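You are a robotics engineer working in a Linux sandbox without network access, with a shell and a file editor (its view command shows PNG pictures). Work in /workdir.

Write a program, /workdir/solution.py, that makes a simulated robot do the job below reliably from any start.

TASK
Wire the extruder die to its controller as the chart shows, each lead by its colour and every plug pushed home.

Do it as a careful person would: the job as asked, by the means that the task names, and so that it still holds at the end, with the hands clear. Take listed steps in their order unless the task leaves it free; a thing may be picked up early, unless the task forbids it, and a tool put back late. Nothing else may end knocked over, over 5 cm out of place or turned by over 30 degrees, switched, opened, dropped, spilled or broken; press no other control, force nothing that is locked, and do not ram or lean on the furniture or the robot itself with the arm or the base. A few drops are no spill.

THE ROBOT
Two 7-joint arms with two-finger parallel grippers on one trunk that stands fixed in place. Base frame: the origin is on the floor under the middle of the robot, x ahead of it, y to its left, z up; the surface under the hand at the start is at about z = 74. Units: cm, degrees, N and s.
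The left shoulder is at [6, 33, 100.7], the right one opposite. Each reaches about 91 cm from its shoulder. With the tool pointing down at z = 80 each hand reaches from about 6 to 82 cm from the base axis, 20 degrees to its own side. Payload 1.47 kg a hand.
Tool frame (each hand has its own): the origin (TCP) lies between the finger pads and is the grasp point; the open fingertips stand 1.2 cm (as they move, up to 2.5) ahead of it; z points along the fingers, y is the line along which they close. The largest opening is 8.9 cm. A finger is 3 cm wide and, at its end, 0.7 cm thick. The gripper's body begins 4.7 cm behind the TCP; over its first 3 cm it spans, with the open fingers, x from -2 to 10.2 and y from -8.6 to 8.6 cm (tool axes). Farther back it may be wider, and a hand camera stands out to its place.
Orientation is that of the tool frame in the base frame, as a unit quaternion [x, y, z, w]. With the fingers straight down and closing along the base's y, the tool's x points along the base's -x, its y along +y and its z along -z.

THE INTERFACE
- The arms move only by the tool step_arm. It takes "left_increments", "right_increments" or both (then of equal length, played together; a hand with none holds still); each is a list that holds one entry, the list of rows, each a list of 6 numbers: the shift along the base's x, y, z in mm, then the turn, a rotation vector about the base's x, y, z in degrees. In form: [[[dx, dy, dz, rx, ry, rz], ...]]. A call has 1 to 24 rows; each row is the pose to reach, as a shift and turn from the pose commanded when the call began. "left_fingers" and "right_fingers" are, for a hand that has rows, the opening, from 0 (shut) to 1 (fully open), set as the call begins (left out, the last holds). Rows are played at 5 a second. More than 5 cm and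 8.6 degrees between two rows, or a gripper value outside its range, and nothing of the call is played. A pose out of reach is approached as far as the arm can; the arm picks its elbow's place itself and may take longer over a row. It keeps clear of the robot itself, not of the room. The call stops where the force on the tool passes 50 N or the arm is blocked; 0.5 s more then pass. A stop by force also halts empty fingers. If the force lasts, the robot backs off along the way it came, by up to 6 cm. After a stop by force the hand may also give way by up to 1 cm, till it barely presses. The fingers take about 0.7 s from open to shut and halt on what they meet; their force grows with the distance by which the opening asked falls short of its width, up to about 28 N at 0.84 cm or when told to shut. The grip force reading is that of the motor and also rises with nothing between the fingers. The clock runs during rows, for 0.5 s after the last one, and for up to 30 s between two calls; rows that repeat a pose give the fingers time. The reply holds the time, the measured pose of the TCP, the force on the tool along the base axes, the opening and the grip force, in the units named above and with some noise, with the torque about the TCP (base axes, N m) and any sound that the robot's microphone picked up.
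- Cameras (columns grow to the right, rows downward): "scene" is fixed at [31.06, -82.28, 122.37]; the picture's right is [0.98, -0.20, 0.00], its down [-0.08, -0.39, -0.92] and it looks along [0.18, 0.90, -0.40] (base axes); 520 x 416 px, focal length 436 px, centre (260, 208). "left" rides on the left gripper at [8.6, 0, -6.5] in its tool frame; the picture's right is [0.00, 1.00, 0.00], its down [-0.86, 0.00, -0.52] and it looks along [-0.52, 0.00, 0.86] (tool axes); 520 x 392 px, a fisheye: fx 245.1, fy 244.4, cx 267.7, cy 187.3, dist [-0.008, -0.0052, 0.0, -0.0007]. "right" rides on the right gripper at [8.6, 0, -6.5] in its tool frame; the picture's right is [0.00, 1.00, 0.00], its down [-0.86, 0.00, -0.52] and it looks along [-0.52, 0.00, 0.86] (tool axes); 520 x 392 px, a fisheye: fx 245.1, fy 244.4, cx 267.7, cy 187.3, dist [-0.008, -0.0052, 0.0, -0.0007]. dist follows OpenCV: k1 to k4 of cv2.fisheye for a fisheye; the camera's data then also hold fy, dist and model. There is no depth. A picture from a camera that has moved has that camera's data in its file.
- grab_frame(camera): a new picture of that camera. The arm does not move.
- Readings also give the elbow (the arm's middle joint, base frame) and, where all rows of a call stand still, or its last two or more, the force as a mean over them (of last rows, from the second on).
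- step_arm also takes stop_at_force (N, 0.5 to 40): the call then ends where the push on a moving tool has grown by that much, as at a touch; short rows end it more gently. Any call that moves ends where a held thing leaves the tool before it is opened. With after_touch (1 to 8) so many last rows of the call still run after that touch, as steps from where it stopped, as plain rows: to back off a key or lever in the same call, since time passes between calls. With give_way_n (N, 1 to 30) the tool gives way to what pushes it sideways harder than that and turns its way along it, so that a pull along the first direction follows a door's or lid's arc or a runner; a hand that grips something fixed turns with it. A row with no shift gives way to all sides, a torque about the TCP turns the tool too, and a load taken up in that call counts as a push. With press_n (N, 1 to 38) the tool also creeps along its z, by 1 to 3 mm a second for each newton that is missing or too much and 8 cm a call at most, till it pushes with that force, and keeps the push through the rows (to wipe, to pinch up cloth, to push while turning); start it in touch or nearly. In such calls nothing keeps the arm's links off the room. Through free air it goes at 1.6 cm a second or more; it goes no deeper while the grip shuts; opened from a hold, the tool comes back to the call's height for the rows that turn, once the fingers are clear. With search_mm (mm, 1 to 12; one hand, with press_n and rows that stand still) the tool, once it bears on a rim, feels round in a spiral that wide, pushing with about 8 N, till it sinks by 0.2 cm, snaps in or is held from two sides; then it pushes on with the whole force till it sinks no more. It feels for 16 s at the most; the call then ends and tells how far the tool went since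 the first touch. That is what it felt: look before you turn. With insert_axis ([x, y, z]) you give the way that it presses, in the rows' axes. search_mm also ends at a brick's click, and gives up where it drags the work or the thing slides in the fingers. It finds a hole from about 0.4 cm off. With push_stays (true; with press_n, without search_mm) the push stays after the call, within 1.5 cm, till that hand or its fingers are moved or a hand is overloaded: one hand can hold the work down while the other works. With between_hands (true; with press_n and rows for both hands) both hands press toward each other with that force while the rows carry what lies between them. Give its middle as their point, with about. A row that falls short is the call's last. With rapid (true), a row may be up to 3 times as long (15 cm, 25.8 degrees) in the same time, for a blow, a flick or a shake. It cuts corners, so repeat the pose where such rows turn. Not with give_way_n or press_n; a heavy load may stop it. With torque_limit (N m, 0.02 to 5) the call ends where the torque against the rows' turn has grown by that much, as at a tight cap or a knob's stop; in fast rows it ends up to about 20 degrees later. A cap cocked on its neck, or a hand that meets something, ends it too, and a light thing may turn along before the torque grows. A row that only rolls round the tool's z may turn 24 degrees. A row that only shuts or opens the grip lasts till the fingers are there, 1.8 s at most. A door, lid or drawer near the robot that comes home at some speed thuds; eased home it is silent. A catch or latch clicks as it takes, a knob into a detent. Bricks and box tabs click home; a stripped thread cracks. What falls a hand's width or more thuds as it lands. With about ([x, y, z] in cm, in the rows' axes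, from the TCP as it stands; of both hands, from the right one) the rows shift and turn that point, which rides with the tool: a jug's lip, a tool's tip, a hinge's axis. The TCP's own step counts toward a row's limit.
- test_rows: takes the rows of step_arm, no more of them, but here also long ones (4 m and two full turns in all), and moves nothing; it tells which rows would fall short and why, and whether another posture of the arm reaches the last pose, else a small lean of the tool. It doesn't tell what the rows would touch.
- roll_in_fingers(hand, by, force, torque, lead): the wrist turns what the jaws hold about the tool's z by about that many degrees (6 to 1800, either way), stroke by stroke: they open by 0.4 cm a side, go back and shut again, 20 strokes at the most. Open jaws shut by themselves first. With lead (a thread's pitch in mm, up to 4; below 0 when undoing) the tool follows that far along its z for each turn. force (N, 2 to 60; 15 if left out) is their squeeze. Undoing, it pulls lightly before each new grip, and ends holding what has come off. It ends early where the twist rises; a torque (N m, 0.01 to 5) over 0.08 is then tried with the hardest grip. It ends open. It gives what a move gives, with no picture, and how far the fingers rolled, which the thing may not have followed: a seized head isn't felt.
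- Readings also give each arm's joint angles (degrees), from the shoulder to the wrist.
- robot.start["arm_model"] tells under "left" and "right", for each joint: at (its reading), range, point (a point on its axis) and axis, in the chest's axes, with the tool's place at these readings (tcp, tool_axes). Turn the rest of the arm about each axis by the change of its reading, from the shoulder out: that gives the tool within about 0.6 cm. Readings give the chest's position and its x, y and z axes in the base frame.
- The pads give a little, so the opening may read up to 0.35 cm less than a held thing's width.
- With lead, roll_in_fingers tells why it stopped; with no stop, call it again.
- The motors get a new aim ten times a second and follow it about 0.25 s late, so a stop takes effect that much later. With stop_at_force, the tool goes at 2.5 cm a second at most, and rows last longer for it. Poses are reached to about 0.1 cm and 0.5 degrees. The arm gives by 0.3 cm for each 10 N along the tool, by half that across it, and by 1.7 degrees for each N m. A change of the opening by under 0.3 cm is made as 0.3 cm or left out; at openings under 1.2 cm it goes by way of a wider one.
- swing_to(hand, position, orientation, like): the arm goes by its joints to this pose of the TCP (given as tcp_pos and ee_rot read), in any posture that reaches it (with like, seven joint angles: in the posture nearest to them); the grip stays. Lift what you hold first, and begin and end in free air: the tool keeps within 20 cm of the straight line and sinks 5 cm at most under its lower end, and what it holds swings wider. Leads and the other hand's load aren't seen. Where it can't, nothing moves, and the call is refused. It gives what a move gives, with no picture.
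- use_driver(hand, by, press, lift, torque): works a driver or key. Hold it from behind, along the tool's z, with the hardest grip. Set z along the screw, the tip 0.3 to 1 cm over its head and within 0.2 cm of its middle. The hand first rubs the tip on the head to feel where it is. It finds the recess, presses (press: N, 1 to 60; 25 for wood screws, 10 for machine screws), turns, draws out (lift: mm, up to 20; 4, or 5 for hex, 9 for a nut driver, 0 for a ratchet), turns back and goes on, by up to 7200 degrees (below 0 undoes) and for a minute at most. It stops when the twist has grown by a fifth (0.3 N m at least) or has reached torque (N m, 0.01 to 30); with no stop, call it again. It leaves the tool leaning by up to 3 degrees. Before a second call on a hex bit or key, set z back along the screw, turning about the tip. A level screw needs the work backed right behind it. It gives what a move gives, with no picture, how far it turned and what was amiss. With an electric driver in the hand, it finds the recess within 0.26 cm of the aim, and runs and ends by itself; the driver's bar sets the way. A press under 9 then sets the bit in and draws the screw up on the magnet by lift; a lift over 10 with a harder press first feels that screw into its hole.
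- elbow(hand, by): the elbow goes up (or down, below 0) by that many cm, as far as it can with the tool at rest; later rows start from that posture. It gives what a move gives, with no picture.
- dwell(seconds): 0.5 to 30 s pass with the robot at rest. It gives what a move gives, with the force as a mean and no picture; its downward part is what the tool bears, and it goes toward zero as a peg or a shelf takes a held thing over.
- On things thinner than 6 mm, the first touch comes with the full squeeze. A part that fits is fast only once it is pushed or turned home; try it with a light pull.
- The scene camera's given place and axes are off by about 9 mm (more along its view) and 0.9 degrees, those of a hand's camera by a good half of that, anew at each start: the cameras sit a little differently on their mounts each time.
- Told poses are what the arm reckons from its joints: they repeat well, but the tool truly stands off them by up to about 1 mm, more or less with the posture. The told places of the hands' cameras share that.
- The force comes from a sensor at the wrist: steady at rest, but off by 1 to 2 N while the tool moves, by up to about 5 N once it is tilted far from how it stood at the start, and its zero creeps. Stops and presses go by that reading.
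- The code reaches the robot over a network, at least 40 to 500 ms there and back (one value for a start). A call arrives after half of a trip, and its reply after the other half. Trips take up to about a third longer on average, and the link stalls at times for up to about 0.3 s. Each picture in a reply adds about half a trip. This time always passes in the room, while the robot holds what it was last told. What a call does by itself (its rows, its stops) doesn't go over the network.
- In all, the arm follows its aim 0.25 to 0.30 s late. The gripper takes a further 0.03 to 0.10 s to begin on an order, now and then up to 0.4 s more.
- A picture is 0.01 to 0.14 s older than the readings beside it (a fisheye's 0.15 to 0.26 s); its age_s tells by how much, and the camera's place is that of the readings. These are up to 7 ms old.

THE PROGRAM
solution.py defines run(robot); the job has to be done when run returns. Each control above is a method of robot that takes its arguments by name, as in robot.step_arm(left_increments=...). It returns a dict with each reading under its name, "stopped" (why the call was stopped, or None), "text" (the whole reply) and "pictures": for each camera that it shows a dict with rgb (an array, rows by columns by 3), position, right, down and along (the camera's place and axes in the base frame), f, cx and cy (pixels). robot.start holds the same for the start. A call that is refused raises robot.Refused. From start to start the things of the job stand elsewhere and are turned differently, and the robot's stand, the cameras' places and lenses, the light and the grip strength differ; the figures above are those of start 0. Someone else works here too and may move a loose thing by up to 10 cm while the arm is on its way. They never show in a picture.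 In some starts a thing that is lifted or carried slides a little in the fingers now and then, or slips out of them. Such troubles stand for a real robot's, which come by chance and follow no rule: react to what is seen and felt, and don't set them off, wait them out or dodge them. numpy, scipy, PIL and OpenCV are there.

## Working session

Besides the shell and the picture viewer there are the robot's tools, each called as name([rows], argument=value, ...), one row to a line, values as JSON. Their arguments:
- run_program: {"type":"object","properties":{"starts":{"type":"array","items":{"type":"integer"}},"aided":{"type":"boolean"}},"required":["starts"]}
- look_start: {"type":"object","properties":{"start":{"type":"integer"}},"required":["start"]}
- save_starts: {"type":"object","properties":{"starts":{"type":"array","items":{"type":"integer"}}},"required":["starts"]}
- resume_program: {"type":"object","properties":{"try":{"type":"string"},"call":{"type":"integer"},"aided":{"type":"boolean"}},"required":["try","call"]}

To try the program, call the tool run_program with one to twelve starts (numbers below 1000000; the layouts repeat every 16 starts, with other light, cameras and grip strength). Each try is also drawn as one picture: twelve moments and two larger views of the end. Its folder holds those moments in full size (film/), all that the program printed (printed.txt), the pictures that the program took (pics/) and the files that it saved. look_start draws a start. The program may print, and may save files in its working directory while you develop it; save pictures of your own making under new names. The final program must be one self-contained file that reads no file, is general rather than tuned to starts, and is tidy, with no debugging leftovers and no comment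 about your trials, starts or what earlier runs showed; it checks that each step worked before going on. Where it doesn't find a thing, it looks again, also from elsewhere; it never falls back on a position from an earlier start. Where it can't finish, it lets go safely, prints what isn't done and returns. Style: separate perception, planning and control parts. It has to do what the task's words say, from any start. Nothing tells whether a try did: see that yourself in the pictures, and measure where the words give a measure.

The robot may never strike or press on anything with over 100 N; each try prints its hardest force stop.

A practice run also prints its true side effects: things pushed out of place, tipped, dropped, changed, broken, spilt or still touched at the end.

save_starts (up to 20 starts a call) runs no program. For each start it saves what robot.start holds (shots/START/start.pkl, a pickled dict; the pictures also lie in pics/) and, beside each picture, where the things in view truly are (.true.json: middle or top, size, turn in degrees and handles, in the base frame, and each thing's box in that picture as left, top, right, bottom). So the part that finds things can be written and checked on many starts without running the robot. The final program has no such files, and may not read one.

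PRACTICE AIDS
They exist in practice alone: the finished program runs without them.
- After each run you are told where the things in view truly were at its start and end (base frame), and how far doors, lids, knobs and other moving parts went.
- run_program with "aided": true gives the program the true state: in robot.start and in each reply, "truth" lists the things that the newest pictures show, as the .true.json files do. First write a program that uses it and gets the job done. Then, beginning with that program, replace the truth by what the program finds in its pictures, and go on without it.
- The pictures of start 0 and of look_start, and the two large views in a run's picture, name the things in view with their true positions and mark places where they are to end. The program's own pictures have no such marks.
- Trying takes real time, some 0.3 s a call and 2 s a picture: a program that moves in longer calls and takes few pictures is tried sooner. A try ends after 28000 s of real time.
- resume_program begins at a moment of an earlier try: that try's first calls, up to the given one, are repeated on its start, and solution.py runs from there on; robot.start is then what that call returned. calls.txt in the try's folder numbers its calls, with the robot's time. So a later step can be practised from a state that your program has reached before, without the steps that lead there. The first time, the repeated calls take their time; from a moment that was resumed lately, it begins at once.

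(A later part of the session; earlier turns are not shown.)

```bash
cd /workdir; cat src/g_job.py
```

```text
# ----------------------------------------------------------------------------
# Control: the job
# ----------------------------------------------------------------------------
MOST_ATTEMPTS = 45
MOST_SHIFT = 4.3            # of a box that stands in the hand's way
FAR_STANCE, CLOSE_STANCE = (14, 14, 18, 0), (3, 11, 8, 0)   # back, up, lean and turn of a hand that faces a panel


@dataclass(eq=False)
class Station:
    """One box, with the arm that serves it."""
    arm: Arm
    panel: Panel = None
    first_place: np.ndarray = None                      # of the box's middle
    name: str = "box"
    labels: list = None
    near_strip: np.ndarray = None                       # how the labels look from close by
    far_strip: np.ndarray = None                        # and in the overview
    hole_areas: list = None
    sockets: dict = field(default_factory=dict)         # colour: socket
    seated: list = field(default_factory=list)          # colours, in the order that they went in
    setbacks: dict = field(default_factory=lambda: dict.fromkeys(COLOURS, 0))
    moves: dict = field(default_factory=lambda: dict.fromkeys(COLOURS, 0))
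    overview: Sight = None
    was_emptied: bool = False

    def home_of(self, colour):
        return seated_plug(self.panel, self.sockets[colour], colour)

    def arch(self, colour, points):
        return under_arch(self.panel, self.sockets[colour], self.arm.outward, points)

    def is_in_place(self):
        """Whether the overview shows the box as it was."""
        panel, likeness = match_panel(self.overview.view, self.panel, self.far_strip)
        return likeness > 0.8 and panel.offset_to(self.panel) < 0.6

    def follow_box(self, view, tolerance):
        panel, likeness = track_panel(view, self.panel, self.near_strip)
        if likeness > 0.7 and panel.offset_to(self.panel) > tolerance:
            self.panel = panel


@dataclass(eq=False)
class Choice:
    """A plug that is wanted at a box, with the way to get hold of it."""
    station: Station
    plug: Plug
    grip: Grip
    makes_way: bool = False     # it is only to be moved from where other leads will lie

    @property
    def is_promising(self):
        """Whether it is worth a close look, which may show a grip that the overview didn't."""
        return self.station.setbacks[self.plug.colour] < (6 if self.grip else 2)

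    @property
    def is_direct(self):
        return self.grip is not None and self.grip.kind == "exact"

    @property
    def is_awkward(self):
        return self.grip is None or self.grip.is_awkward

    @property
    def moves(self):
        return self.station.moves[self.plug.colour]


class Wiring:
    def __init__(self, robot):
        self.stations = [Station(Arm(robot, side)) for side in ("left", "right")]
        self.tried_grips = []       # those that are not to be tried again if there are others
        self.loose = []             # the plugs last seen on the bench
        self.phantoms = []          # what looked like plugs from afar only

    def other(self, station):
        return self.stations[1 - self.stations.index(station)]

    def boxes(self):
        return [block for station in self.stations if station.panel for block in station.panel.housing()]

    def open_ends(self):
        return [(station, colour) for station in self.stations for colour in COLOURS if colour not in station.seated]

    def any_seated(self):
        return any(station.seated for station in self.stations)

    def sight(self, arm):
        """What the hand's camera shows of the bench."""
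        covers = gripper_blocks(arm.pose, arm.gap) + self.boxes()
        for station in self.stations:
            covers += [station.home_of(colour).block() for colour in station.seated]
            covers += hand_blocks(station.arm.pose, station.arm.gap) if station.arm is not arm else []
        return Sight(arm.look().remounted(arm.mount), covers)

    def make_room(self, station, place):
        """Send the other hand aside if it is near a place where this one is to work."""
        idle = self.other(station).arm
        spare = (idle.pose.at[1] - place[1]) * idle.outward - 32.0
        if spare < 0:
            idle.travel(idle.pose.shifted([0.0, (2.0 - spare) * idle.outward, 0.0]), self.boxes())

    # --- getting to know the work place ---

    def find_boxes(self):
        found = []
        for x, shift in ((58, 0), (69, 0), (62, 14), (62, -14), (48, 0), (78, 0)):
            for station in self.stations:
                guess = Panel(np.array([x, 6.0 + shift + 17 * station.arm.outward, BENCH_Z + SOCKET_HEIGHT]), 0.0)
                pose = facing(guess, 15.0, 22.0, 18.0)
                self.make_room(station, pose.at)
                station.arm.travel(pose, [], OPEN_GAP)
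                found += find_panels(station.arm.look(), BENCH_Z)
            panels = [panel for _, panel in distinct_panels(found)[:2]]
            if len(panels) == 2:
                for station, panel in zip(self.stations, sorted(panels, key=lambda panel: -panel.middle[1])):
                    station.panel = panel
                return
        raise Setback("the die and the controller weren't both found")

    def rise_over(self, station, shift=(0.0, 0.0)):
        """Bring the open hand high over the bench before its box."""
        arm = station.arm
        place = station.panel.middle + [shift[0] - 16.0, (9.0 + shift[1]) * arm.outward, -SOCKET_HEIGHT]
        pose = overlooking(place, 33.0)
        self.make_room(station, pose.at)
        if distance(arm.pose.at, pose.at) > 0.5 or arm.gap < OPEN_GAP - 1.0:
            arm.travel(pose, self.boxes(), OPEN_GAP)
            arm.ease()

    def overlook(self, station, shift=(0.0, 0.0)):
        self.rise_over(station, shift)
        station.overview = self.sight(station.arm)

    def note_place(self, station):
        """Keep the look of a box, whose place is known, in a new overview."""
        self.overlook(station)
        station.far_strip = label_strip(station.overview.view, station.panel)

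    def face(self, station, back, up, lean, turn):
        """A view of a box's panel, with the camera's place as it is told."""
        arm = station.arm
        pose = facing(station.panel, back, up, lean, turn * arm.outward)
        pose = made_clear(pose, OPEN_GAP, self.boxes(), -station.panel.inward)
        self.make_room(station, pose.at)
        arm.travel(pose, self.boxes(), OPEN_GAP)
        return arm.look()

    def survey(self, station):
        """Look at a box from ever nearer, following it if it has been moved; returns the last view."""
        for stance, tolerance in ((FAR_STANCE, 0.6), (CLOSE_STANCE, 0.25)):
            view = self.face(station, *stance).remounted(station.arm.mount)
            station.follow_box(view, tolerance)
        return view

    def feel_bench(self, station):
        """Touch bare places till two agree, to know the bench's height as this arm reckons it."""
        arm, heights = station.arm, []
        self.overlook(station)
        near = station.panel.at(-8.0 * arm.outward, 0.0, 14.0)
        for spot in clear_spots(station.overview, BENCH_Z, near, self.boxes())[:5]:
            above, below = (fingers_round(spot, 0.0, 0.0, 0.0, 1.4, BENCH_Z + height) for height in (1.8, -1.5))
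            self.make_room(station, spot)
            arm.go([above.shifted(6.0 * UP), above], gap=1.4)
            if arm.feel_toward(below, 3.0, 0.2) > 0.2:
                heights = sorted(heights + [arm.fingertip_height()])
            arm.go([above.shifted(6.0 * UP)])
            if len(heights) > 1 and heights[1] - heights[0] < 0.15:
                arm.bench_z = np.mean(heights[:2])
                return
        raise Setback("the bench wasn't felt")

    def measure_panel(self, station):
        """Fit the panel's place and the camera's mount to views from several sides; read the labels."""
        arm, views, holes = station.arm, [], []
        for stance in (FAR_STANCE, (6, 10, 26, 0), (7, 7, 12, -15), (5, 5, 14, 15), (8, 8, 12, 50), CLOSE_STANCE):
            views.append(self.face(station, *stance))
            panel = station.panel
            if len(holes) < 4:
                seen = [other for _, other in find_panels(views[-1], arm.bench_z)
                        if distance(other.middle, panel.middle) < 12]
                panel = seen[0] if seen else panel
                eye = views[-1].pose.at
                panel = replace(panel, middle=eye + (panel.middle - eye) * (eye[2] - arm.bench_z - SOCKET_HEIGHT)
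                                / (eye[2] - panel.middle[2]))
            station.panel, arm.mount, holes = fit_panel(views, panel, arm.mount, True)
        in_last_view = sum(view == len(views) - 1 for view, _, _ in holes)
        if len(holes) < 15 or in_last_view < 2 or len({socket for _, socket, _ in holes}) < SOCKETS:
            raise Setback(f"the sockets on the {arm.side} weren't made out")
        station.first_place = station.panel.box_middle
        station.hole_areas = [np.median([area for _, k, area in holes if k == socket]) for socket in range(SOCKETS)]
        station.labels = read_labels(views[1].remounted(arm.mount), station.panel)
        station.near_strip = label_strip(views[-1].remounted(arm.mount), station.panel)

    def read_wiring(self):
        """Read the chart, and match its two columns of names with the labels on the boxes."""
        station = self.stations[1]
        middle = np.mean([each.panel.middle for each in self.stations], axis=0)
        for aside, ahead, lean in ((-6, -2, 46), (-20, 0, 46), (8, 0, 46), (-6, -10, 55), (-6, 6, 42)):
            pose = Pose(middle + [ahead, aside, 35.0], tool_axes(0.0, lean))
            self.make_room(station, pose.at)
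            station.arm.travel(pose, self.boxes(), OPEN_GAP)
            chart = read_chart(station.arm.look().remounted(station.arm.mount))
            if chart is None:
                continue
            readings = [[match_sockets({colour: chart[colour][column] for colour in COLOURS}, each.labels, each.hole_areas)
                         for column in (0, 1)] for each in self.stations]
            columns = max(((0, 1), (1, 0)), key=lambda pair: sum(readings[k][pair[k]].merit for k in (0, 1)))
            chosen = [readings[k][columns[k]] for k in (0, 1)]
            if min(reading.lead for reading in chosen) > 0.08:
                for each, reading, column in zip(self.stations, chosen, columns):
                    each.name, each.sockets = ("die", "controller")[column], reading.sockets
                return
        raise Setback("the chart couldn't be read")

    def prepare(self):
        retried(self.find_boxes)
        for station in self.stations:
            for step in (self.feel_bench, self.measure_panel, self.note_place):
                retried(step, station)
        retried(self.read_wiring)

    def shove(self, station, shift):
        """Slide the other box away from this one with the shut fingers."""
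        arm, other = station.arm, self.other(station)
        beside, through = (shoving_pose(other.panel, arm.outward, off) for off in (1.3, -shift))
        self.make_room(station, through.at)
        arm.travel(beside.shifted(4.0 * UP), self.boxes(), 0.0)
        if arm.feel_toward(beside, 4.0) < 0.3:
            for _ in range(2):      # the second push makes up for what the arm gave in the first
                arm.feel_toward(through, 35.0)
            arm.follow([beside], 1.5)
        arm.go([beside, beside.shifted(4.0 * UP)], 1.5)
        self.rise_over(station)
        self.survey(other)

    def free_socket(self, station, colour):
        """Slide the other box a little aside if it leaves the hand no room at a socket."""
        home, other = station.home_of(colour), self.other(station)
        for _ in range(4):
            if plugging_pose(home, other.panel.housing()):
                return
            most = MOST_SHIFT - distance(other.panel.box_middle, other.first_place)
            if most > 0.2:
                self.shove(station, shift_for_room(home, other.panel, station.arm.outward, most))
        raise Setback(f"there is no room for the hand at the {colour} socket of the {station.name}")

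    # --- choosing the next plug ---

    def loose_plugs(self):
        """The plugs in the two overviews, each with the sight that shows it best."""
        found = [(plug, station.overview, match - distance(plug.middle, station.overview.view.pose.at) / 100)
                 for station in self.stations for plug, match in find_plugs(station.overview, station.arm.bench_z)]
        farthest = max(station.panel.middle[0] for station in self.stations) + 12.0
        plugs = []
        for plug, sight, _ in sorted(found, key=lambda entry: -entry[2]):
            known = self.phantoms + [other for other, _ in plugs]
            if plug.middle[0] < farthest and not any(plug.is_same(other) for other in known):
                plugs.append((plug, sight))
        return plugs

    def plug_for(self, station, colour, plugs):
        """Which of the loose plugs is the end of a lead that goes to this box, or None."""
        ends = [entry for entry in plugs if entry[0].colour == colour][:2]
        outward = station.arm.outward
        if ends and colour in self.other(station).seated:
            return ends[0]
        if len(ends) == 2:
            return max(ends, key=lambda entry: entry[0].middle[1] * outward)
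        halfway = np.mean([each.panel.middle[1] for each in self.stations])
        if ends and (ends[0][0].pose.to_world([25.0, 0.0, 0.0])[1] - halfway) * outward > 0:
            return ends[0]
        return None

    def strain(self, station, colour, place, points):
        """How much it would pull on a lead's other end to take the one at a place to each of the points."""
        other = self.other(station)
        if colour in other.seated:
            return np.maximum(0.0, distance(points, other.home_of(colour).middle) - (LEAD_LENGTH - 8.0))
        ends = [plug.middle for plug in self.loose if plug.colour == colour and distance(plug.middle, place) > 15.0]
        return 0.25 * np.maximum(0.0, distance(points, ends[0]) - (LEAD_LENGTH - 3.0)) if ends else 0.0

    def grip_for(self, station, plug, sight, plugs):
        others = [other for other in plugs if not plug.is_same(other)]
        others += [each.home_of(colour) for each in self.stations for colour in each.seated]
        near = [other for other in others if distance(other.middle, plug.middle) < 22]
        arm = station.arm
        panels = [each.panel for each in self.stations]
        return choose_grip(sight, plug, arm.bench_z, panels, near, arm.outward, self.tried_grips,
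                           station.moves[plug.colour])

    def look_round(self, shift):
        """Take new overviews; those from the usual place also show whether the boxes have been moved."""
        for station in self.stations:
            if any(shift):
                with contextlib.suppress(Setback):
< truncated lines 298-322 >
...on.arch(colour, choice.plug.middle) for station in self.stations for colour in COLOURS)

        def urgency(choice):
            station, colour = choice.station, choice.plug.colour
            return (exposure(choice) + 4.0 * (colour in self.other(station).seated)
                    - 2.0 * self.strain(station, colour, choice.plug.middle, station.home_of(colour).middle)
                    - 5.0 * max(0, station.setbacks[colour] - 1))

        def buried_by(choice):
            return [other for other in wanted if other.plug.colour != choice.plug.colour
                    and choice.station.arch(choice.plug.colour, other.plug.middle) > 0]

        def or_its_neighbour(choice):
            """An awkward plug waits while one beside it is easy to take away."""
            for other in ranked if choice.is_awkward else []:
                if distance(other.plug.middle, choice.plug.middle) < 7.0 and not other.is_awkward and other.moves < 2:
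                    return replace(other, makes_way=bool(buried_by(other)) or not other.is_direct)
            return choice

        wanted = self.wanted_plugs()
        ranked = sorted((choice for choice in wanted if choice.is_promising), key=urgency, reverse=True)
        if not ranked:
            return None
        for choice in ranked[:1] + [choice for choice in ranked if exposure(choice) > 0]:
            if not (choice.is_direct and buried_by(choice)):
                return or_its_neighbour(replace(choice, makes_way=bool(buried_by(choice))))
        for other in sorted(buried_by(ranked[0]), key=exposure):
            if other.is_promising and other.moves < 3:
                return or_its_neighbour(replace(other, makes_way=True))
        return min(ranked, key=lambda choice: len(buried_by(choice)))

    # --- handling a plug ---

    def look_closely(self, station, plug, grip):
        """Look straight down on a plug, following it if it has moved; returns it and a grip on it."""
        arm = station.arm
        for _ in range(3):
            place = grip.place if grip else plug.pose.to_world([-6.0, 0.0, 0.0])
            height = 19.5 + 0.6 * distance(plug.middle, place)
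            pose = looking_down((plug.middle + place) / 2, 90.0 * arm.outward, height)
            arm.travel(made_clear(pose, 2.9, self.boxes(), -station.panel.inward), self.boxes(), 2.9)
            sight = self.sight(arm)
            plugs = [other for other, _ in find_plugs(sight, arm.bench_z)]
            same = [other for other in plugs if other.colour == plug.colour and distance(other.middle, plug.middle) < 15]
            refitted, match = fit_plug([sight], plug)
            if not same and match < 0.5:
                self.phantoms.append(plug)
                raise Setback(f"the {plug.colour} plug isn't where it was seen")
            expected, plug = plug, min(same, key=lambda other: distance(other.middle, plug.middle), default=refitted)
            grip = self.grip_for(station, plug, sight, plugs)
            if grip is None:
                raise Setback(f"there is no room to grip the {plug.colour} plug")
            if distance(plug.middle, expected.middle) < 3.0:
                break
        return plug, grip

    def descend(self, arm, plug, grip):
        """Go down to a grip, slowly where a box is near."""
        is_tight = room_for(grip, self.boxes()) < 1.3
        high, low = (grip.tool.shifted(-back * grip.tool.axes[:, 2]) for back in (9.0, 8.5 if is_tight else 1.6))
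        arm.go([*route(arm.pose, high, arm.gap, self.boxes(), arm.outward), low], 2.5, grip.gap)
        if arm.feel_toward(grip.tool, 4.0, 0.5 if is_tight else 0.3) > 0.3:
            raise Setback(f"something is under the fingers at the {plug.colour} plug")

    def hook_away(self, arm, plug, grip):
        """Draw a lead away from a box with the shut fingers."""
        self.descend(arm, plug, grip)
        arm.feel_toward(grip.tool.shifted((4.5 + distance(grip.place, plug.middle) / 4) * grip.away), 6.0, 0.5)
        arm.go([arm.pose.shifted(-0.5 * grip.away), arm.pose.shifted(9.0 * UP)], 1.5)

    def take(self, station, plug, grip):
        """Close the fingers on a lead, and make sure that they hold it and nothing else."""
        arm = station.arm
        self.descend(arm, plug, grip)
        if grip.cost < 0.5:
            arm.set_fingers(0.0)
        else:
            arm.pinch(grip.width)
        tolerance = 0.15 if grip.kind == "exact" else 0.3 + 0.15 * station.setbacks[plug.colour]
        if abs(arm.gap - grip.width) > tolerance or arm.gap < 0.15:
            raise Setback(f"the fingers closed to {arm.gap:.2f} cm at the {plug.colour} plug")
        arm.pull_limit = {"stop_at_force": 4.0} if grip.is_awkward and self.any_seated() else {}
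        arm.held = arm.pose.inverse().carrying(plug.pose)
        if grip.kind == "exact":
            arm.held = Pose(arm.held.at * [1, 0, 1], arm.pose.axes.T @ attitude(tool_yaw(arm.pose)))

    def carry(self, arm, goal, approach):
        """Lift what the hand holds and bring it down to the goal from a way off it, or else put it back."""
        def way(first, last):
            return route(first, last, width, self.boxes(), arm.outward)

        start, width = arm.pose, arm.gap
        over = made_clear(goal.shifted(approach), width, self.boxes(), -heading(0.0), 0.3)
        lifted = start.shifted(-max(2.5, over.at[2] - start.at[2]) * start.axes[:, 2])
        stopped = arm.follow([lifted, *way(lifted, over), goal], arm.CARRYING, **arm.pull_limit)
        if arm.gap < width - 0.25:
            arm.held = None
            raise Setback("the plug slipped out of the fingers")
        if stopped:
            arm.follow(way(arm.pose, start.shifted(max(0.0, arm.pose.at[2] - start.at[2]) * UP)), arm.CARRYING)
            arm.feel_toward(start, 3.0, 0.5)
            self.let_go(arm)
            raise Setback(f"the {arm.side} hand was stopped with the plug: {stopped}")

    def lay_aside(self, station, colour, makes_way=False):
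        """Lay the plug that the hand holds on a bare part of the bench that no plugged lead arches over."""
        arm = station.arm
        arches = [(each, name) for each in self.stations for name in (COLOURS if makes_way else each.seated)
                  if name != colour]

        def drawback(points):
            buried = np.max([each.arch(name, points) + 2.0 for each, name in arches] + [0.0 * points[..., 0]], axis=0)
            return 0.5 * np.sqrt(buried) + self.strain(station, colour, near, points)

        station.moves[colour] += 1
        near = arm.pose.to_world(arm.held.at)
        spots = clear_spots(station.overview, arm.bench_z, near, self.boxes(), colour, drawback)
        poses = [laying_pose(arm.pose, arm.gap, arm.held, spot, arm.outward, arm.bench_z + 0.1) for spot in spots]
        down = choose_laying(poses, arm.held, colour, self.boxes())
        down = made_clear(down, arm.gap + 1.1, self.boxes(), -station.panel.inward)
        self.make_room(station, down.at)
        rise = 5.5 if self.any_seated() else 2.5
        self.carry(arm, down.shifted(1.2 * UP), landing_way(down, arm.held, rise))
        arm.feel_toward(down, 3.0)
        self.let_go(arm)

    def let_go(self, arm):
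        arm.set_fingers(max(arm.gap, min(arm.gap + 1.0, 2.9)))
        arm.held = None
        arm.follow([arm.pose.shifted(-9.0 * arm.pose.axes[:, 2])], 1.5)

    def is_fast(self, arm, inward):
        """Whether the held plug stays in its socket under a light pull."""
        start = arm.pose.at
        for _ in range(2):
            arm.feel_toward(arm.pose.shifted(-0.6 * inward), 3.0, 0.06)
            if arm.force @ inward > 1.5:
                break
        return (start - arm.pose.at) @ inward < 0.2

    def push_home(self, station, colour):
        """Feel the held plug into its socket and push it past the catch; returns whether it is fast.

        The push is one of limited length, so that a box that gives way to it can't go far.
        """
        arm, inward = station.arm, station.panel.inward
        tip = arm.pose.carrying(arm.held).to_world([BODY_LENGTH / 2 + PLUG_TYPES[colour].pin, 0.0, 0.0])
        reply = arm.step([arm.pose] * 3, press_n=9.0, search_mm=5.0, insert_axis=inward.tolist(),
                         about=(tip - arm.pose.at).tolist())
        short = (station.home_of(colour).middle - arm.pose.to_world(arm.held.at)) @ inward
        if not reply["stopped"] and short > CATCH_DEPTH + 0.2:
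            return False
        for _ in range(2):
            if heard("snap", reply):
                return True
            reply = arm.step([arm.pose.shifted(depth * inward) for depth in (0.3, 0.6, 0.8, 1.0, 1.0, 1.0, 0.6, CATCH_DEPTH)])
        return heard("snap", reply) or self.is_fast(arm, inward)

    def plug_in(self, station, colour):
        arm, inward = station.arm, station.panel.inward
        seat = plugging_pose(station.home_of(colour), self.other(station).panel.housing())
        home = seat.carrying(arm.held.inverse())
        before = home.shifted(-(PLUG_TYPES[colour].pin + 0.3) * inward)
        self.make_room(station, home.at)
        self.carry(arm, before.shifted(-2.0 * inward), 2.5 * UP)
        arm.feel_toward(before, 5.0)
        self.finish_plug(station, colour)

    def finish_plug(self, station, colour):
        arm = station.arm
        if not self.push_home(station, colour):
            arm.go([arm.pose.shifted(-4.0 * station.panel.inward)], 1.0)
            raise Setback(f"the {colour} plug didn't go into the {station.name}")
        station.seated.append(colour)
        self.let_go(arm)

    def deal_with(self, station, plug, grip, makes_way):
        """Plug a plug in or, where that can't be done yet, move it."""
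        self.make_room(station, plug.middle)
        plug, grip = self.look_closely(station, plug, grip)
        self.tried_grips.append(grip)
        if grip.kind == "hook":
            self.hook_away(station.arm, plug, grip)
            return
        self.take(station, plug, grip)
        if grip.kind == "exact" and not makes_way:
            self.plug_in(station, plug.colour)
        else:
            self.lay_aside(station, plug.colour, makes_way)
        self.tried_grips.pop()

    def reseat(self, station, plug):
        """Push home a plug that stands out of its socket."""
        self.take(station, plug, exact_grip(plug, plug.kind.width + 1.0))
        self.finish_plug(station, plug.colour)

    def unplug(self, station, plug):
        arm = station.arm
        self.make_room(station, plug.middle)
        self.take(station, plug, exact_grip(plug, plug.kind.width + 1.0))
        station.seated.remove(plug.colour)
        arm.go([arm.pose.shifted(-3.5 * station.panel.inward)], arm.CAREFUL)
        self.lay_aside(station, plug.colour, makes_way=True)

    def attempt(self, action, station, plug, *arguments):
        """Do something with a plug; after a setback lay it down and lift the hand clear."""
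        arm = station.arm
        try:
            action(station, plug, *arguments)
            self.phantoms.clear()
            return
        except Setback as setback:
            print(f"Trying again: {setback}.")
            station.setbacks[plug.colour] += 1
        was_holding = arm.held is not None
        try:
            if was_holding:
                self.lay_aside(station, plug.colour)
        except Setback as setback:
            print(f"While the {plug.colour} plug was laid down, {setback}.")
        if arm.held is not None or arm.fingertip_height() < arm.bench_z + 8.0:
            self.let_go(arm)
        if was_holding:
            retried(self.survey, station)

    # --- the job as a whole ---

    def inspect(self, station):
        """Look whether the plugs in a box are still home, and push home again any that isn't."""
        arm, view = station.arm, self.survey(station)
        sight = Sight(view, gripper_blocks(arm.pose, arm.gap))
        outs = {colour: standing_out(sight, station.home_of(colour)) for colour in sorted(station.seated)}
        usual = np.clip(np.median([out for out in outs.values() if out is not None] or [0.0]), -0.25, 0.25)
        for colour, out in outs.items():
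            if out is None or out > usual + 0.6 * CATCH_DEPTH:
                station.seated.remove(colour)
                home = station.home_of(colour)
                if find_hole(view, station.panel, station.sockets[colour], 0.3) is None:
                    self.attempt(self.reseat, station, replace(home, middle=home.pose.to_world([-(out or 0.0), 0, 0])))

    def begin_anew(self):
        """Take the plugs out of a box whose last ones can't be got at, for their leads may lie over those."""
        station = self.open_ends()[0][0]
        if station.was_emptied:
            raise Setback("no plug that is still wanted can be found and gripped")
        station.was_emptied = True
        for colour in station.seated[::-1]:
            self.overlook(station)
            self.attempt(self.unplug, station, station.home_of(colour))
        station.setbacks, station.moves = dict.fromkeys(COLOURS, 0), dict.fromkeys(COLOURS, 0)
        self.tried_grips.clear()

    def wire(self):
        """Plug in one end after another, till all ten have been seen to be home."""
        arms = [station.arm for station in self.stations]
        for _ in range(MOST_ATTEMPTS):
            for station, colour in self.open_ends():
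                retried(self.free_socket, station, colour)
            if not self.open_ends() or any(arm.heard_pop for arm in arms):
                for arm in arms:
                    arm.heard_pop = False
                for station in self.stations:
                    retried(self.inspect, station)
            if not self.open_ends():
                if not any(arm.heard_pop for arm in arms):
                    return
            elif choice := retried(self.next_choice):
                self.attempt(self.deal_with, choice.station, choice.plug, choice.grip, choice.makes_way)
            else:
                self.begin_anew()

    def withdraw(self):
        """Lift both hands clear of the work."""
        for station in self.stations:
            try:
                if station.panel:
                    retried(self.rise_over, station)
            except Setback as setback:
                print(f"Not done: the {station.arm.side} hand isn't withdrawn, as {setback}.")


def retried(action, *arguments, tries=3):
    for tries_left in reversed(range(tries)):
        try:
            return action(*arguments)
        except Setback as setback:
            if not tries_left:
                raise
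            print(f"Trying again: {setback}.")


def run(robot):
    job = Wiring(robot)
    try:
        job.prepare()
        job.wire()
    except Setback as setback:
        print(f"Stopping: {setback}.")
    job.withdraw()
    for station, colour in job.open_ends():
        print(f"Not done: the {colour} lead isn't plugged into the {station.name} on the {station.arm.side}.")
```

```bash
cd /workdir; sed -n 294,326p src/g_job.py; cat src/e_plan.py
```

```text
        """Take new overviews; those from the usual place also show whether the boxes have been moved."""
        for station in self.stations:
            if any(shift):
                with contextlib.suppress(Setback):
                    self.overlook(station, shift)
                continue
            self.overlook(station)
            if not station.is_in_place():
                self.survey(station)
                self.note_place(station)

    def wanted_plugs(self):
        """The loose plugs that are still wanted, looked for from elsewhere too if none can be gripped."""
        for shift in ((0, 0), (-12, 4), (8, 14), (0, -14), (-4, 24)):
            self.look_round(shift)
            plugs = self.loose_plugs()
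            self.loose = [plug for plug, _ in plugs]
            ends = [(station, self.plug_for(station, colour, plugs)) for station, colour in self.open_ends()]
            wanted = [Choice(station, end[0], self.grip_for(station, *end, self.loose))
                      for station, end in ends if end]
            if any(choice.is_promising for choice in wanted):
                return wanted
            self.phantoms.clear()
        return []

    def next_choice(self):
        """The plug to deal with next, or None: first those that plugged leads would come to lie over."""
        def exposure(choice):
            return max(station.arch(colour, choice.plug.middle) for station in self.stations for colour in COLOURS)

        def urgency(choice):
            station, colour = choice.station, choice.plug.colour
            return (exposure(choice) + 4.0 * (colour in self.other(station).seated)
# ----------------------------------------------------------------------------
# Planning
# ----------------------------------------------------------------------------
LEAN = 14.0                 # keeps the gripper's body off the box while plugging in
GRIP_SETBACK = 0.5          # of the fingertips' middle behind the middle of the plug's body
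OPEN_GAP = 8.88
CAMERA_IN_HAND = np.array([8.6, 0.0, -6.5])
INWARD_TURN, OUTWARD_TURN = 35.0, 185.0     # what the wrist allows, from facing ahead


@functools.lru_cache(maxsize=None)
def hand_surface(gap):
    blocks = hand_blocks(Pose(np.zeros(3), np.eye(3)), gap)
    return np.concatenate([block.surface(0.5) for block in blocks[:2]] + [block.surface(1.2) for block in blocks[2:]])


def clearance(tool, gap, obstacles):
    points = tool.to_world(hand_surface(round(float(gap), 1)))
    return min((block.distance(points).min() for block in obstacles), default=np.inf)


def made_clear(tool, gap, obstacles, way, margin=1.2):
    """The pose, shifted the given way as far as it takes to clear the obstacles."""
    for _ in range(40):
        if clearance(tool, gap, obstacles) >= margin:
            break
        tool = tool.shifted(way)
    return tool


def outward_yaw(yaw, outward):
    """A heading counted toward the hand's own side, in the range that its wrist turns through."""
    return wrap(yaw * outward - 90) + 90


def tool_yaw(tool):
    return yaw_of(tool.axes[:, 1]) - 90


def route(start, goal, gap, obstacles, outward, lift=0.0):
    """Waypoints from start to goal that keep the hand off the boxes; lift raises those between."""
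    turn = outward * (outward_yaw(tool_yaw(goal), outward) - outward_yaw(tool_yaw(start), outward))
    margin = min(1.5, *(clearance(end, gap, obstacles) - 0.2 for end in (start, goal)))
    for back, up in ((0, 0), (3, 0), (6, 0), (3, 6), (10, 3), (6, 14), (16, 6), (8, 28)):
        aside = np.array([-back, 0.0, up + lift])
        first, last = start.shifted(aside), goal.shifted(aside)
        between = [first, last] if aside.any() else []
        if abs(turn) > 140:
            halfway = Pose((first.at + last.at) / 2, attitude(turn / 2) @ start.axes)
            between.insert(len(between) // 2, halfway)
        if all(clearance(pose, gap, obstacles) >= margin for pose in poses_along([start, *between, goal], 2.0, 10.0)):
            break
    return [*between, goal]


def facing(panel, back, up, lean, turn=0.0, right=0.0):
    """A pose from which the hand's camera sees a panel."""
    return Pose(panel.at(right, up, back), tool_axes(panel.yaw + turn, lean))


def overlooking(place, height):
    """A pose from which the hand's camera sees the bench all round a place on it."""
    return Pose(np.array([min(place[0] + 7.0, 57.0), place[1], place[2] + height]), tool_axes(0.0, -13.0))


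def looking_down(place, yaw, height):
    """A pose with the hand's camera at a height straight above a place."""
    axes = tool_axes(yaw, -20.0)
    return Pose(place + height * UP - axes @ CAMERA_IN_HAND, axes)


@dataclass(frozen=True)
class Grip:
    """A way to get hold of a lead.

    Only from an "exact" one can the plug be plugged in. The others serve to move it: by its
    "body", by its "cable", or with the shut fingers as a "hook" behind the cable.
    """
    kind: str
    tool: Pose
    gap: float              # of the fingers on the way in
    width: float            # of what they take
    cost: float = 0.0
    away: np.ndarray = None     # the way that a hook draws the cable

    @property
    def is_awkward(self):
        return self.cost >= 2.0

    @property
    def place(self):
        return self.tool.to_world([0.0, 0.0, fingertip_reach(self.gap)])


def fingers_round(place, yaw, lean, roll, gap, lowest):
    """The tool's pose with the fingertips on both sides of a place and down to a height."""
    axes = tool_axes(yaw, lean, roll)
    tool = Pose(place - axes[:, 2] * fingertip_reach(gap), axes)
    slide = attitude(yaw, 0.0, roll)[:, 2]
    return tool.shifted(slide * (lowest - lowest_point(tool, gap)) / slide[2])


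def exact_grip(plug, gap):
    """The grip that leaves a plug's front free and leans away from its socket."""
    place = plug.middle - GRIP_SETBACK * heading(plug.yaw)
    tool = fingers_round(place, plug.yaw, LEAN, 0.0, gap, plug.middle[2] - BODY_HEIGHT / 2 + 0.12)
    return Grip("exact", tool, gap, plug.kind.width)


def clutter(sight, colour, grip, level):
    """The area of other leads, or of unseen bench, that the closing fingers sweep."""
    reach = grip.gap / 2 + 0.85
    x, y = grid(steps(-1.6, 1.6, 0.1), steps(-reach, reach, 0.1))
    points = grip.tool.to_world(np.stack([x, y, np.full_like(x, fingertip_reach(grip.gap))], axis=-1))
    points[..., 2] = level
    foreign = np.maximum(ramp(sight.others(colour), 0.3, 0.7), 0.3 * (1 - sight.bench))
    return sight.view.sample(foreign.astype(np.float32), points, 0.3).sum() * 0.01


def crossed_by(sight, plug, along):
    """The area of other leads that lie over a plug's body within a finger's width of a place on it."""
    x, y = grid(steps(max(along - 1.6, -2.2), min(along + 1.6, 1.3), 0.1), steps(-0.4, 0.4, 0.1))
    top = plug.pose.to_world(np.stack([x, y, np.where(x < -1.4, 0.3, 0.6)], axis=-1))
    return sight.view.sample(ramp(sight.others(plug.colour), 0.3, 0.7), top).sum() * 0.01


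def exact_grips(sight, plug, bench_z):
    for cost, play in ((0.0, 1.3), (0.1, 0.8)):
        grip = exact_grip(plug, plug.kind.width + play)
        swept = clutter(sight, plug.colour, grip, bench_z + 0.3)
        yield replace(grip, cost=cost if swept < 0.12 else cost + 1.5 + 4 * swept)


def body_grips(sight, plug, bench_z):
    """Upright grips on a plug's body, ones above the cables beside it, and ones tilted away from a box."""
    postures = ((0, 0.12), (0, 0.58), (-10, 0.05), (10, 0.05), (-16, 0.05), (16, 0.05))
    for (roll, lowest), along, turn in itertools.product(postures, (0.0, -0.9, 0.9, -1.7, 1.7), (0, 180)):
        gap = plug.kind.width + (0.7 if roll else 1.1)
        tool = fingers_round(plug.pose.to_world([along, 0.0, 0.0]), plug.yaw + turn, 0.0, roll, gap, bench_z + lowest)
        grip = Grip("body", tool, gap, plug.kind.width)
        swept = clutter(sight, plug.colour, grip, bench_z + 0.3) * (0.3 if lowest > 0.2 else 1.0)
        effort = 1.0 + (roll / 24) ** 2 + turn / 900 + lowest + abs(along) / 4
        yield replace(grip, cost=effort + swept + 4 * crossed_by(sight, plug, along))


def cable_grips(sight, plug, bench_z, trace):
    for on_cable, turn in itertools.product(trace, (0, 180)):
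        tool = fingers_round(on_cable.at, yaw_of(on_cable.axes[:, 0]) + turn, 0.0, 0.0, 1.8, bench_z)
        grip = Grip("cable", tool, 1.8, 2 * CABLE_RADIUS)
        effort = 2.0 + distance(on_cable.at, plug.middle) / 10
        yield replace(grip, cost=effort + 1.5 * clutter(sight, plug.colour, grip, bench_z + 0.3))


def hooks(sight, plug, bench_z, trace, panel):
    """Shut fingers between a panel and a cable that runs along it: upright, or slanting in from the front."""
    for on_cable in trace:
        slant = abs(on_cable.axes[:, 0] @ panel.inward)
        for behind, turn, lean, roll in (1.9, 0, LEAN, 0), (1.45 + slant, 90, 0, -36), (1.45 + slant, -90, 0, 36):
            place = on_cable.at + behind * panel.inward
            grip = Grip("hook", fingers_round(place, panel.yaw + turn, lean, roll, 0.0, bench_z + 0.05), 0.0, 0.0)
            effort = 2.0 + distance(on_cable.at, plug.middle) / 10 + abs(roll) / 120 + slant
            if slant < 0.6 and clearance(grip.tool, 0.0, [plug.block()]) > 0.3:
                yield replace(grip, cost=effort + clutter(sight, None, grip, bench_z + 0.3), away=-panel.inward)


def way_in(grip):
    """Poses on the way down to a grip, the grip's own first."""
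    return [grip.tool.shifted(-back * grip.tool.axes[:, 2]) for back in (0.0, 3.0, 6.0, 9.0)]


def room_for(grip, obstacles):
    return min(clearance(tool, grip.gap, obstacles) for tool in way_in(grip))


def choose_grip(sight, plug, bench_z, panels, other_plugs, outward, failed, moves):
    """The best grip on a plug that the hand can reach, or None.

    Failed lists grips to be shunned; moves tells how often the plug has been moved already.
    """
    boxes = [block for panel in panels for block in panel.housing()]

    def is_free(grip):
        yaw = outward_yaw(tool_yaw(grip.tool), outward)
        return (-INWARD_TURN <= yaw <= (150.0 if grip.kind == "exact" else OUTWARD_TURN)
                and room_for(grip, boxes) > 0.3
                and clearance(grip.tool, grip.gap, [other.block() for other in other_plugs]) > 0.1)

    def burdened(grip):
        nearby = 2.5 if grip.kind in ("cable", "hook") else 0.8
        repeats = sum(old.kind == grip.kind and distance(old.place, grip.place) < nearby for old in failed)
        return replace(grip, cost=grip.cost + 1.5 * repeats + 0.6 * moves * (grip.kind != "exact"))

    def best_of(*grips):
        return next(filter(is_free, sorted(map(burdened, grips), key=lambda grip: grip.cost)), None)

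    exact = [grip for grip in exact_grips(sight, plug, bench_z) if grip.cost < 2.0 + moves]
    best = best_of(*exact)
    if best is None or best.cost > 1.0:
        trace = trace_cable(sight, plug, bench_z)[3::2]
        grips = [*exact, *body_grips(sight, plug, bench_z), *cable_grips(sight, plug, bench_z, trace)]
        for panel in panels:
            if panel.housing()[0].distance(plug.middle) < 6.0:
                grips += hooks(sight, plug, bench_z, trace, panel)
        best = best_of(*grips)
    return best


def under_arch(panel, socket, outward, points):
    """How far points lie inside the part of the bench that a lead from this socket arches over."""
    local = Pose(panel.socket(socket), attitude(panel.yaw)).to_local(points)
    out, inboard = -local[..., 0], -local[..., 1] * outward
    return np.min([inboard + 4.5, 30.0 - inboard, 14.0 + np.clip(inboard, 0.0, 9.0) - out], axis=0)


def clear_spots(sight, bench_z, near, boxes, own_colour=None, drawback=None):
    """Places with bare bench round them and close to near, best first; drawback rates places further."""
    cell = 0.25
    x, y = grid(near[0] + steps(-28, 28, cell), near[1] + steps(-28, 28, cell))
    points = np.stack([x, y, np.full_like(x, bench_z)], axis=-1)
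    taken = np.max([lead for colour, lead in sight.leads.items() if colour != own_colour], axis=0)
    if own_colour:
        taken = taken * (cv2.dilate(sight.leads[own_colour], disc(2)) < 0.5)
    free = sight.view.sample(cv2.dilate(np.maximum(taken, 1 - sight.bench), disc(1)), points, 1.0) < 0.3
    room = cv2.distanceTransform(free.astype(np.uint8), cv2.DIST_L2, 5) * cell
    off_boxes = np.min([block.distance(points) for block in boxes], axis=0)
    merit = np.minimum(room, 3.6) - 0.07 * distance(points, near) - np.maximum(0.0, 9.0 - off_boxes)
    if drawback:
        merit -= drawback(points)
    spots = []
    for _ in range(12):
        spots.append(points.reshape(-1, 3)[merit.argmax()])
        merit[distance(points, spots[-1]) < 2.5] = -np.inf
    return spots


def laying_pose(tool, gap, held, spot, outward, lowest):
    """Where the hand has to go for the plug that it holds to lie on a spot, turned for an exact grip."""
    plug = tool.carrying(held)
    plug_yaw, hand_yaw = (outward_yaw(yaw, outward) for yaw in (yaw_of(plug.axes[:, 0]), tool_yaw(tool)))
    turn = np.clip(plug_yaw, 30.0, 110.0) - plug_yaw
    turn = np.clip(hand_yaw + turn, -INWARD_TURN, OUTWARD_TURN) - hand_yaw
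    turned = Pose(tool.at, attitude(outward * turn) @ tool.axes)
    shift = spot - turned.to_world(held.at)
    return turned.shifted([*shift[:2], lowest - lowest_point(turned, gap)])


def landing_way(down, held, rise):
    """From where to come down to a pose: the farther a held plug can droop, the higher and the more backward."""
    ahead = (down.to_world(held.at) - down.at) * [1, 1, 0]
    drooping = ahead * max(0.0, 1 - 3.0 / (np.linalg.norm(ahead) + 1e-6))
    return 0.5 * drooping + max(rise, 2.5 + 0.8 * np.linalg.norm(drooping)) * UP


def choose_laying(poses, held, colour, boxes):
    """The first of the poses that leaves room to let go of the held plug and to grip it anew."""
    def room(tool):
        lying = tool.carrying(held)
        regrip = exact_grip(Plug(colour, lying.at, yaw_of(lying.axes[:, 0])), 2.9)
        return min(1.5, clearance(tool, 2.9, boxes), room_for(regrip, boxes))

    return max(poses, key=room)


def seated_plug(panel, socket, colour):
    return Plug(colour, panel.socket(socket) - BODY_LENGTH / 2 * panel.inward, panel.yaw)


def plugging_pose(home, obstacles):
    """The pose for a plug in its socket that keeps the hand clear of the obstacles, or None.

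    A round plug can be rolled for this, and the hand with it.
    """
    in_plug = home.pose.inverse().carrying(exact_grip(home, home.kind.width).tool)
    way = np.array([[0.0, 0.0, 0.0], [0.0, 0.0, 2.5], [-1.6, 0.0, 0.0], [-3.4, 0.0, 0.0]]) @ home.pose.axes.T
    for roll in (0,) if home.kind.flat else (0, 12, -12, 24, -24, 36, -36):
        rolled = Pose(home.middle, attitude(home.yaw, 0.0, roll))
        if all(clearance(rolled.carrying(in_plug).shifted(by), 2.2, obstacles) > 0.3 for by in way):
            return rolled
    return None


def shift_for_room(home, neighbour, side, most):
    """How far a box has to go to its right (side 1) or left to leave room at another's socket."""
    shifts = np.arange(0.3, most, 0.25)
    return next((shift for shift in shifts if plugging_pose(home, neighbour.moved(side * shift).housing())), most)


def shoving_pose(panel, side, off):
    """The pose for shut fingers that are to shift a box to its right (side 1) or left, a way short of touching it."""
    place = panel.at(-side * (BOX_WIDTH / 2 + 0.75 + off), BOX_HEIGHT - SOCKET_HEIGHT - 2.0, -2.5)
    return fingers_round(place, panel.yaw, 20.0, -20.0 * side, 0.0, place[2])
```

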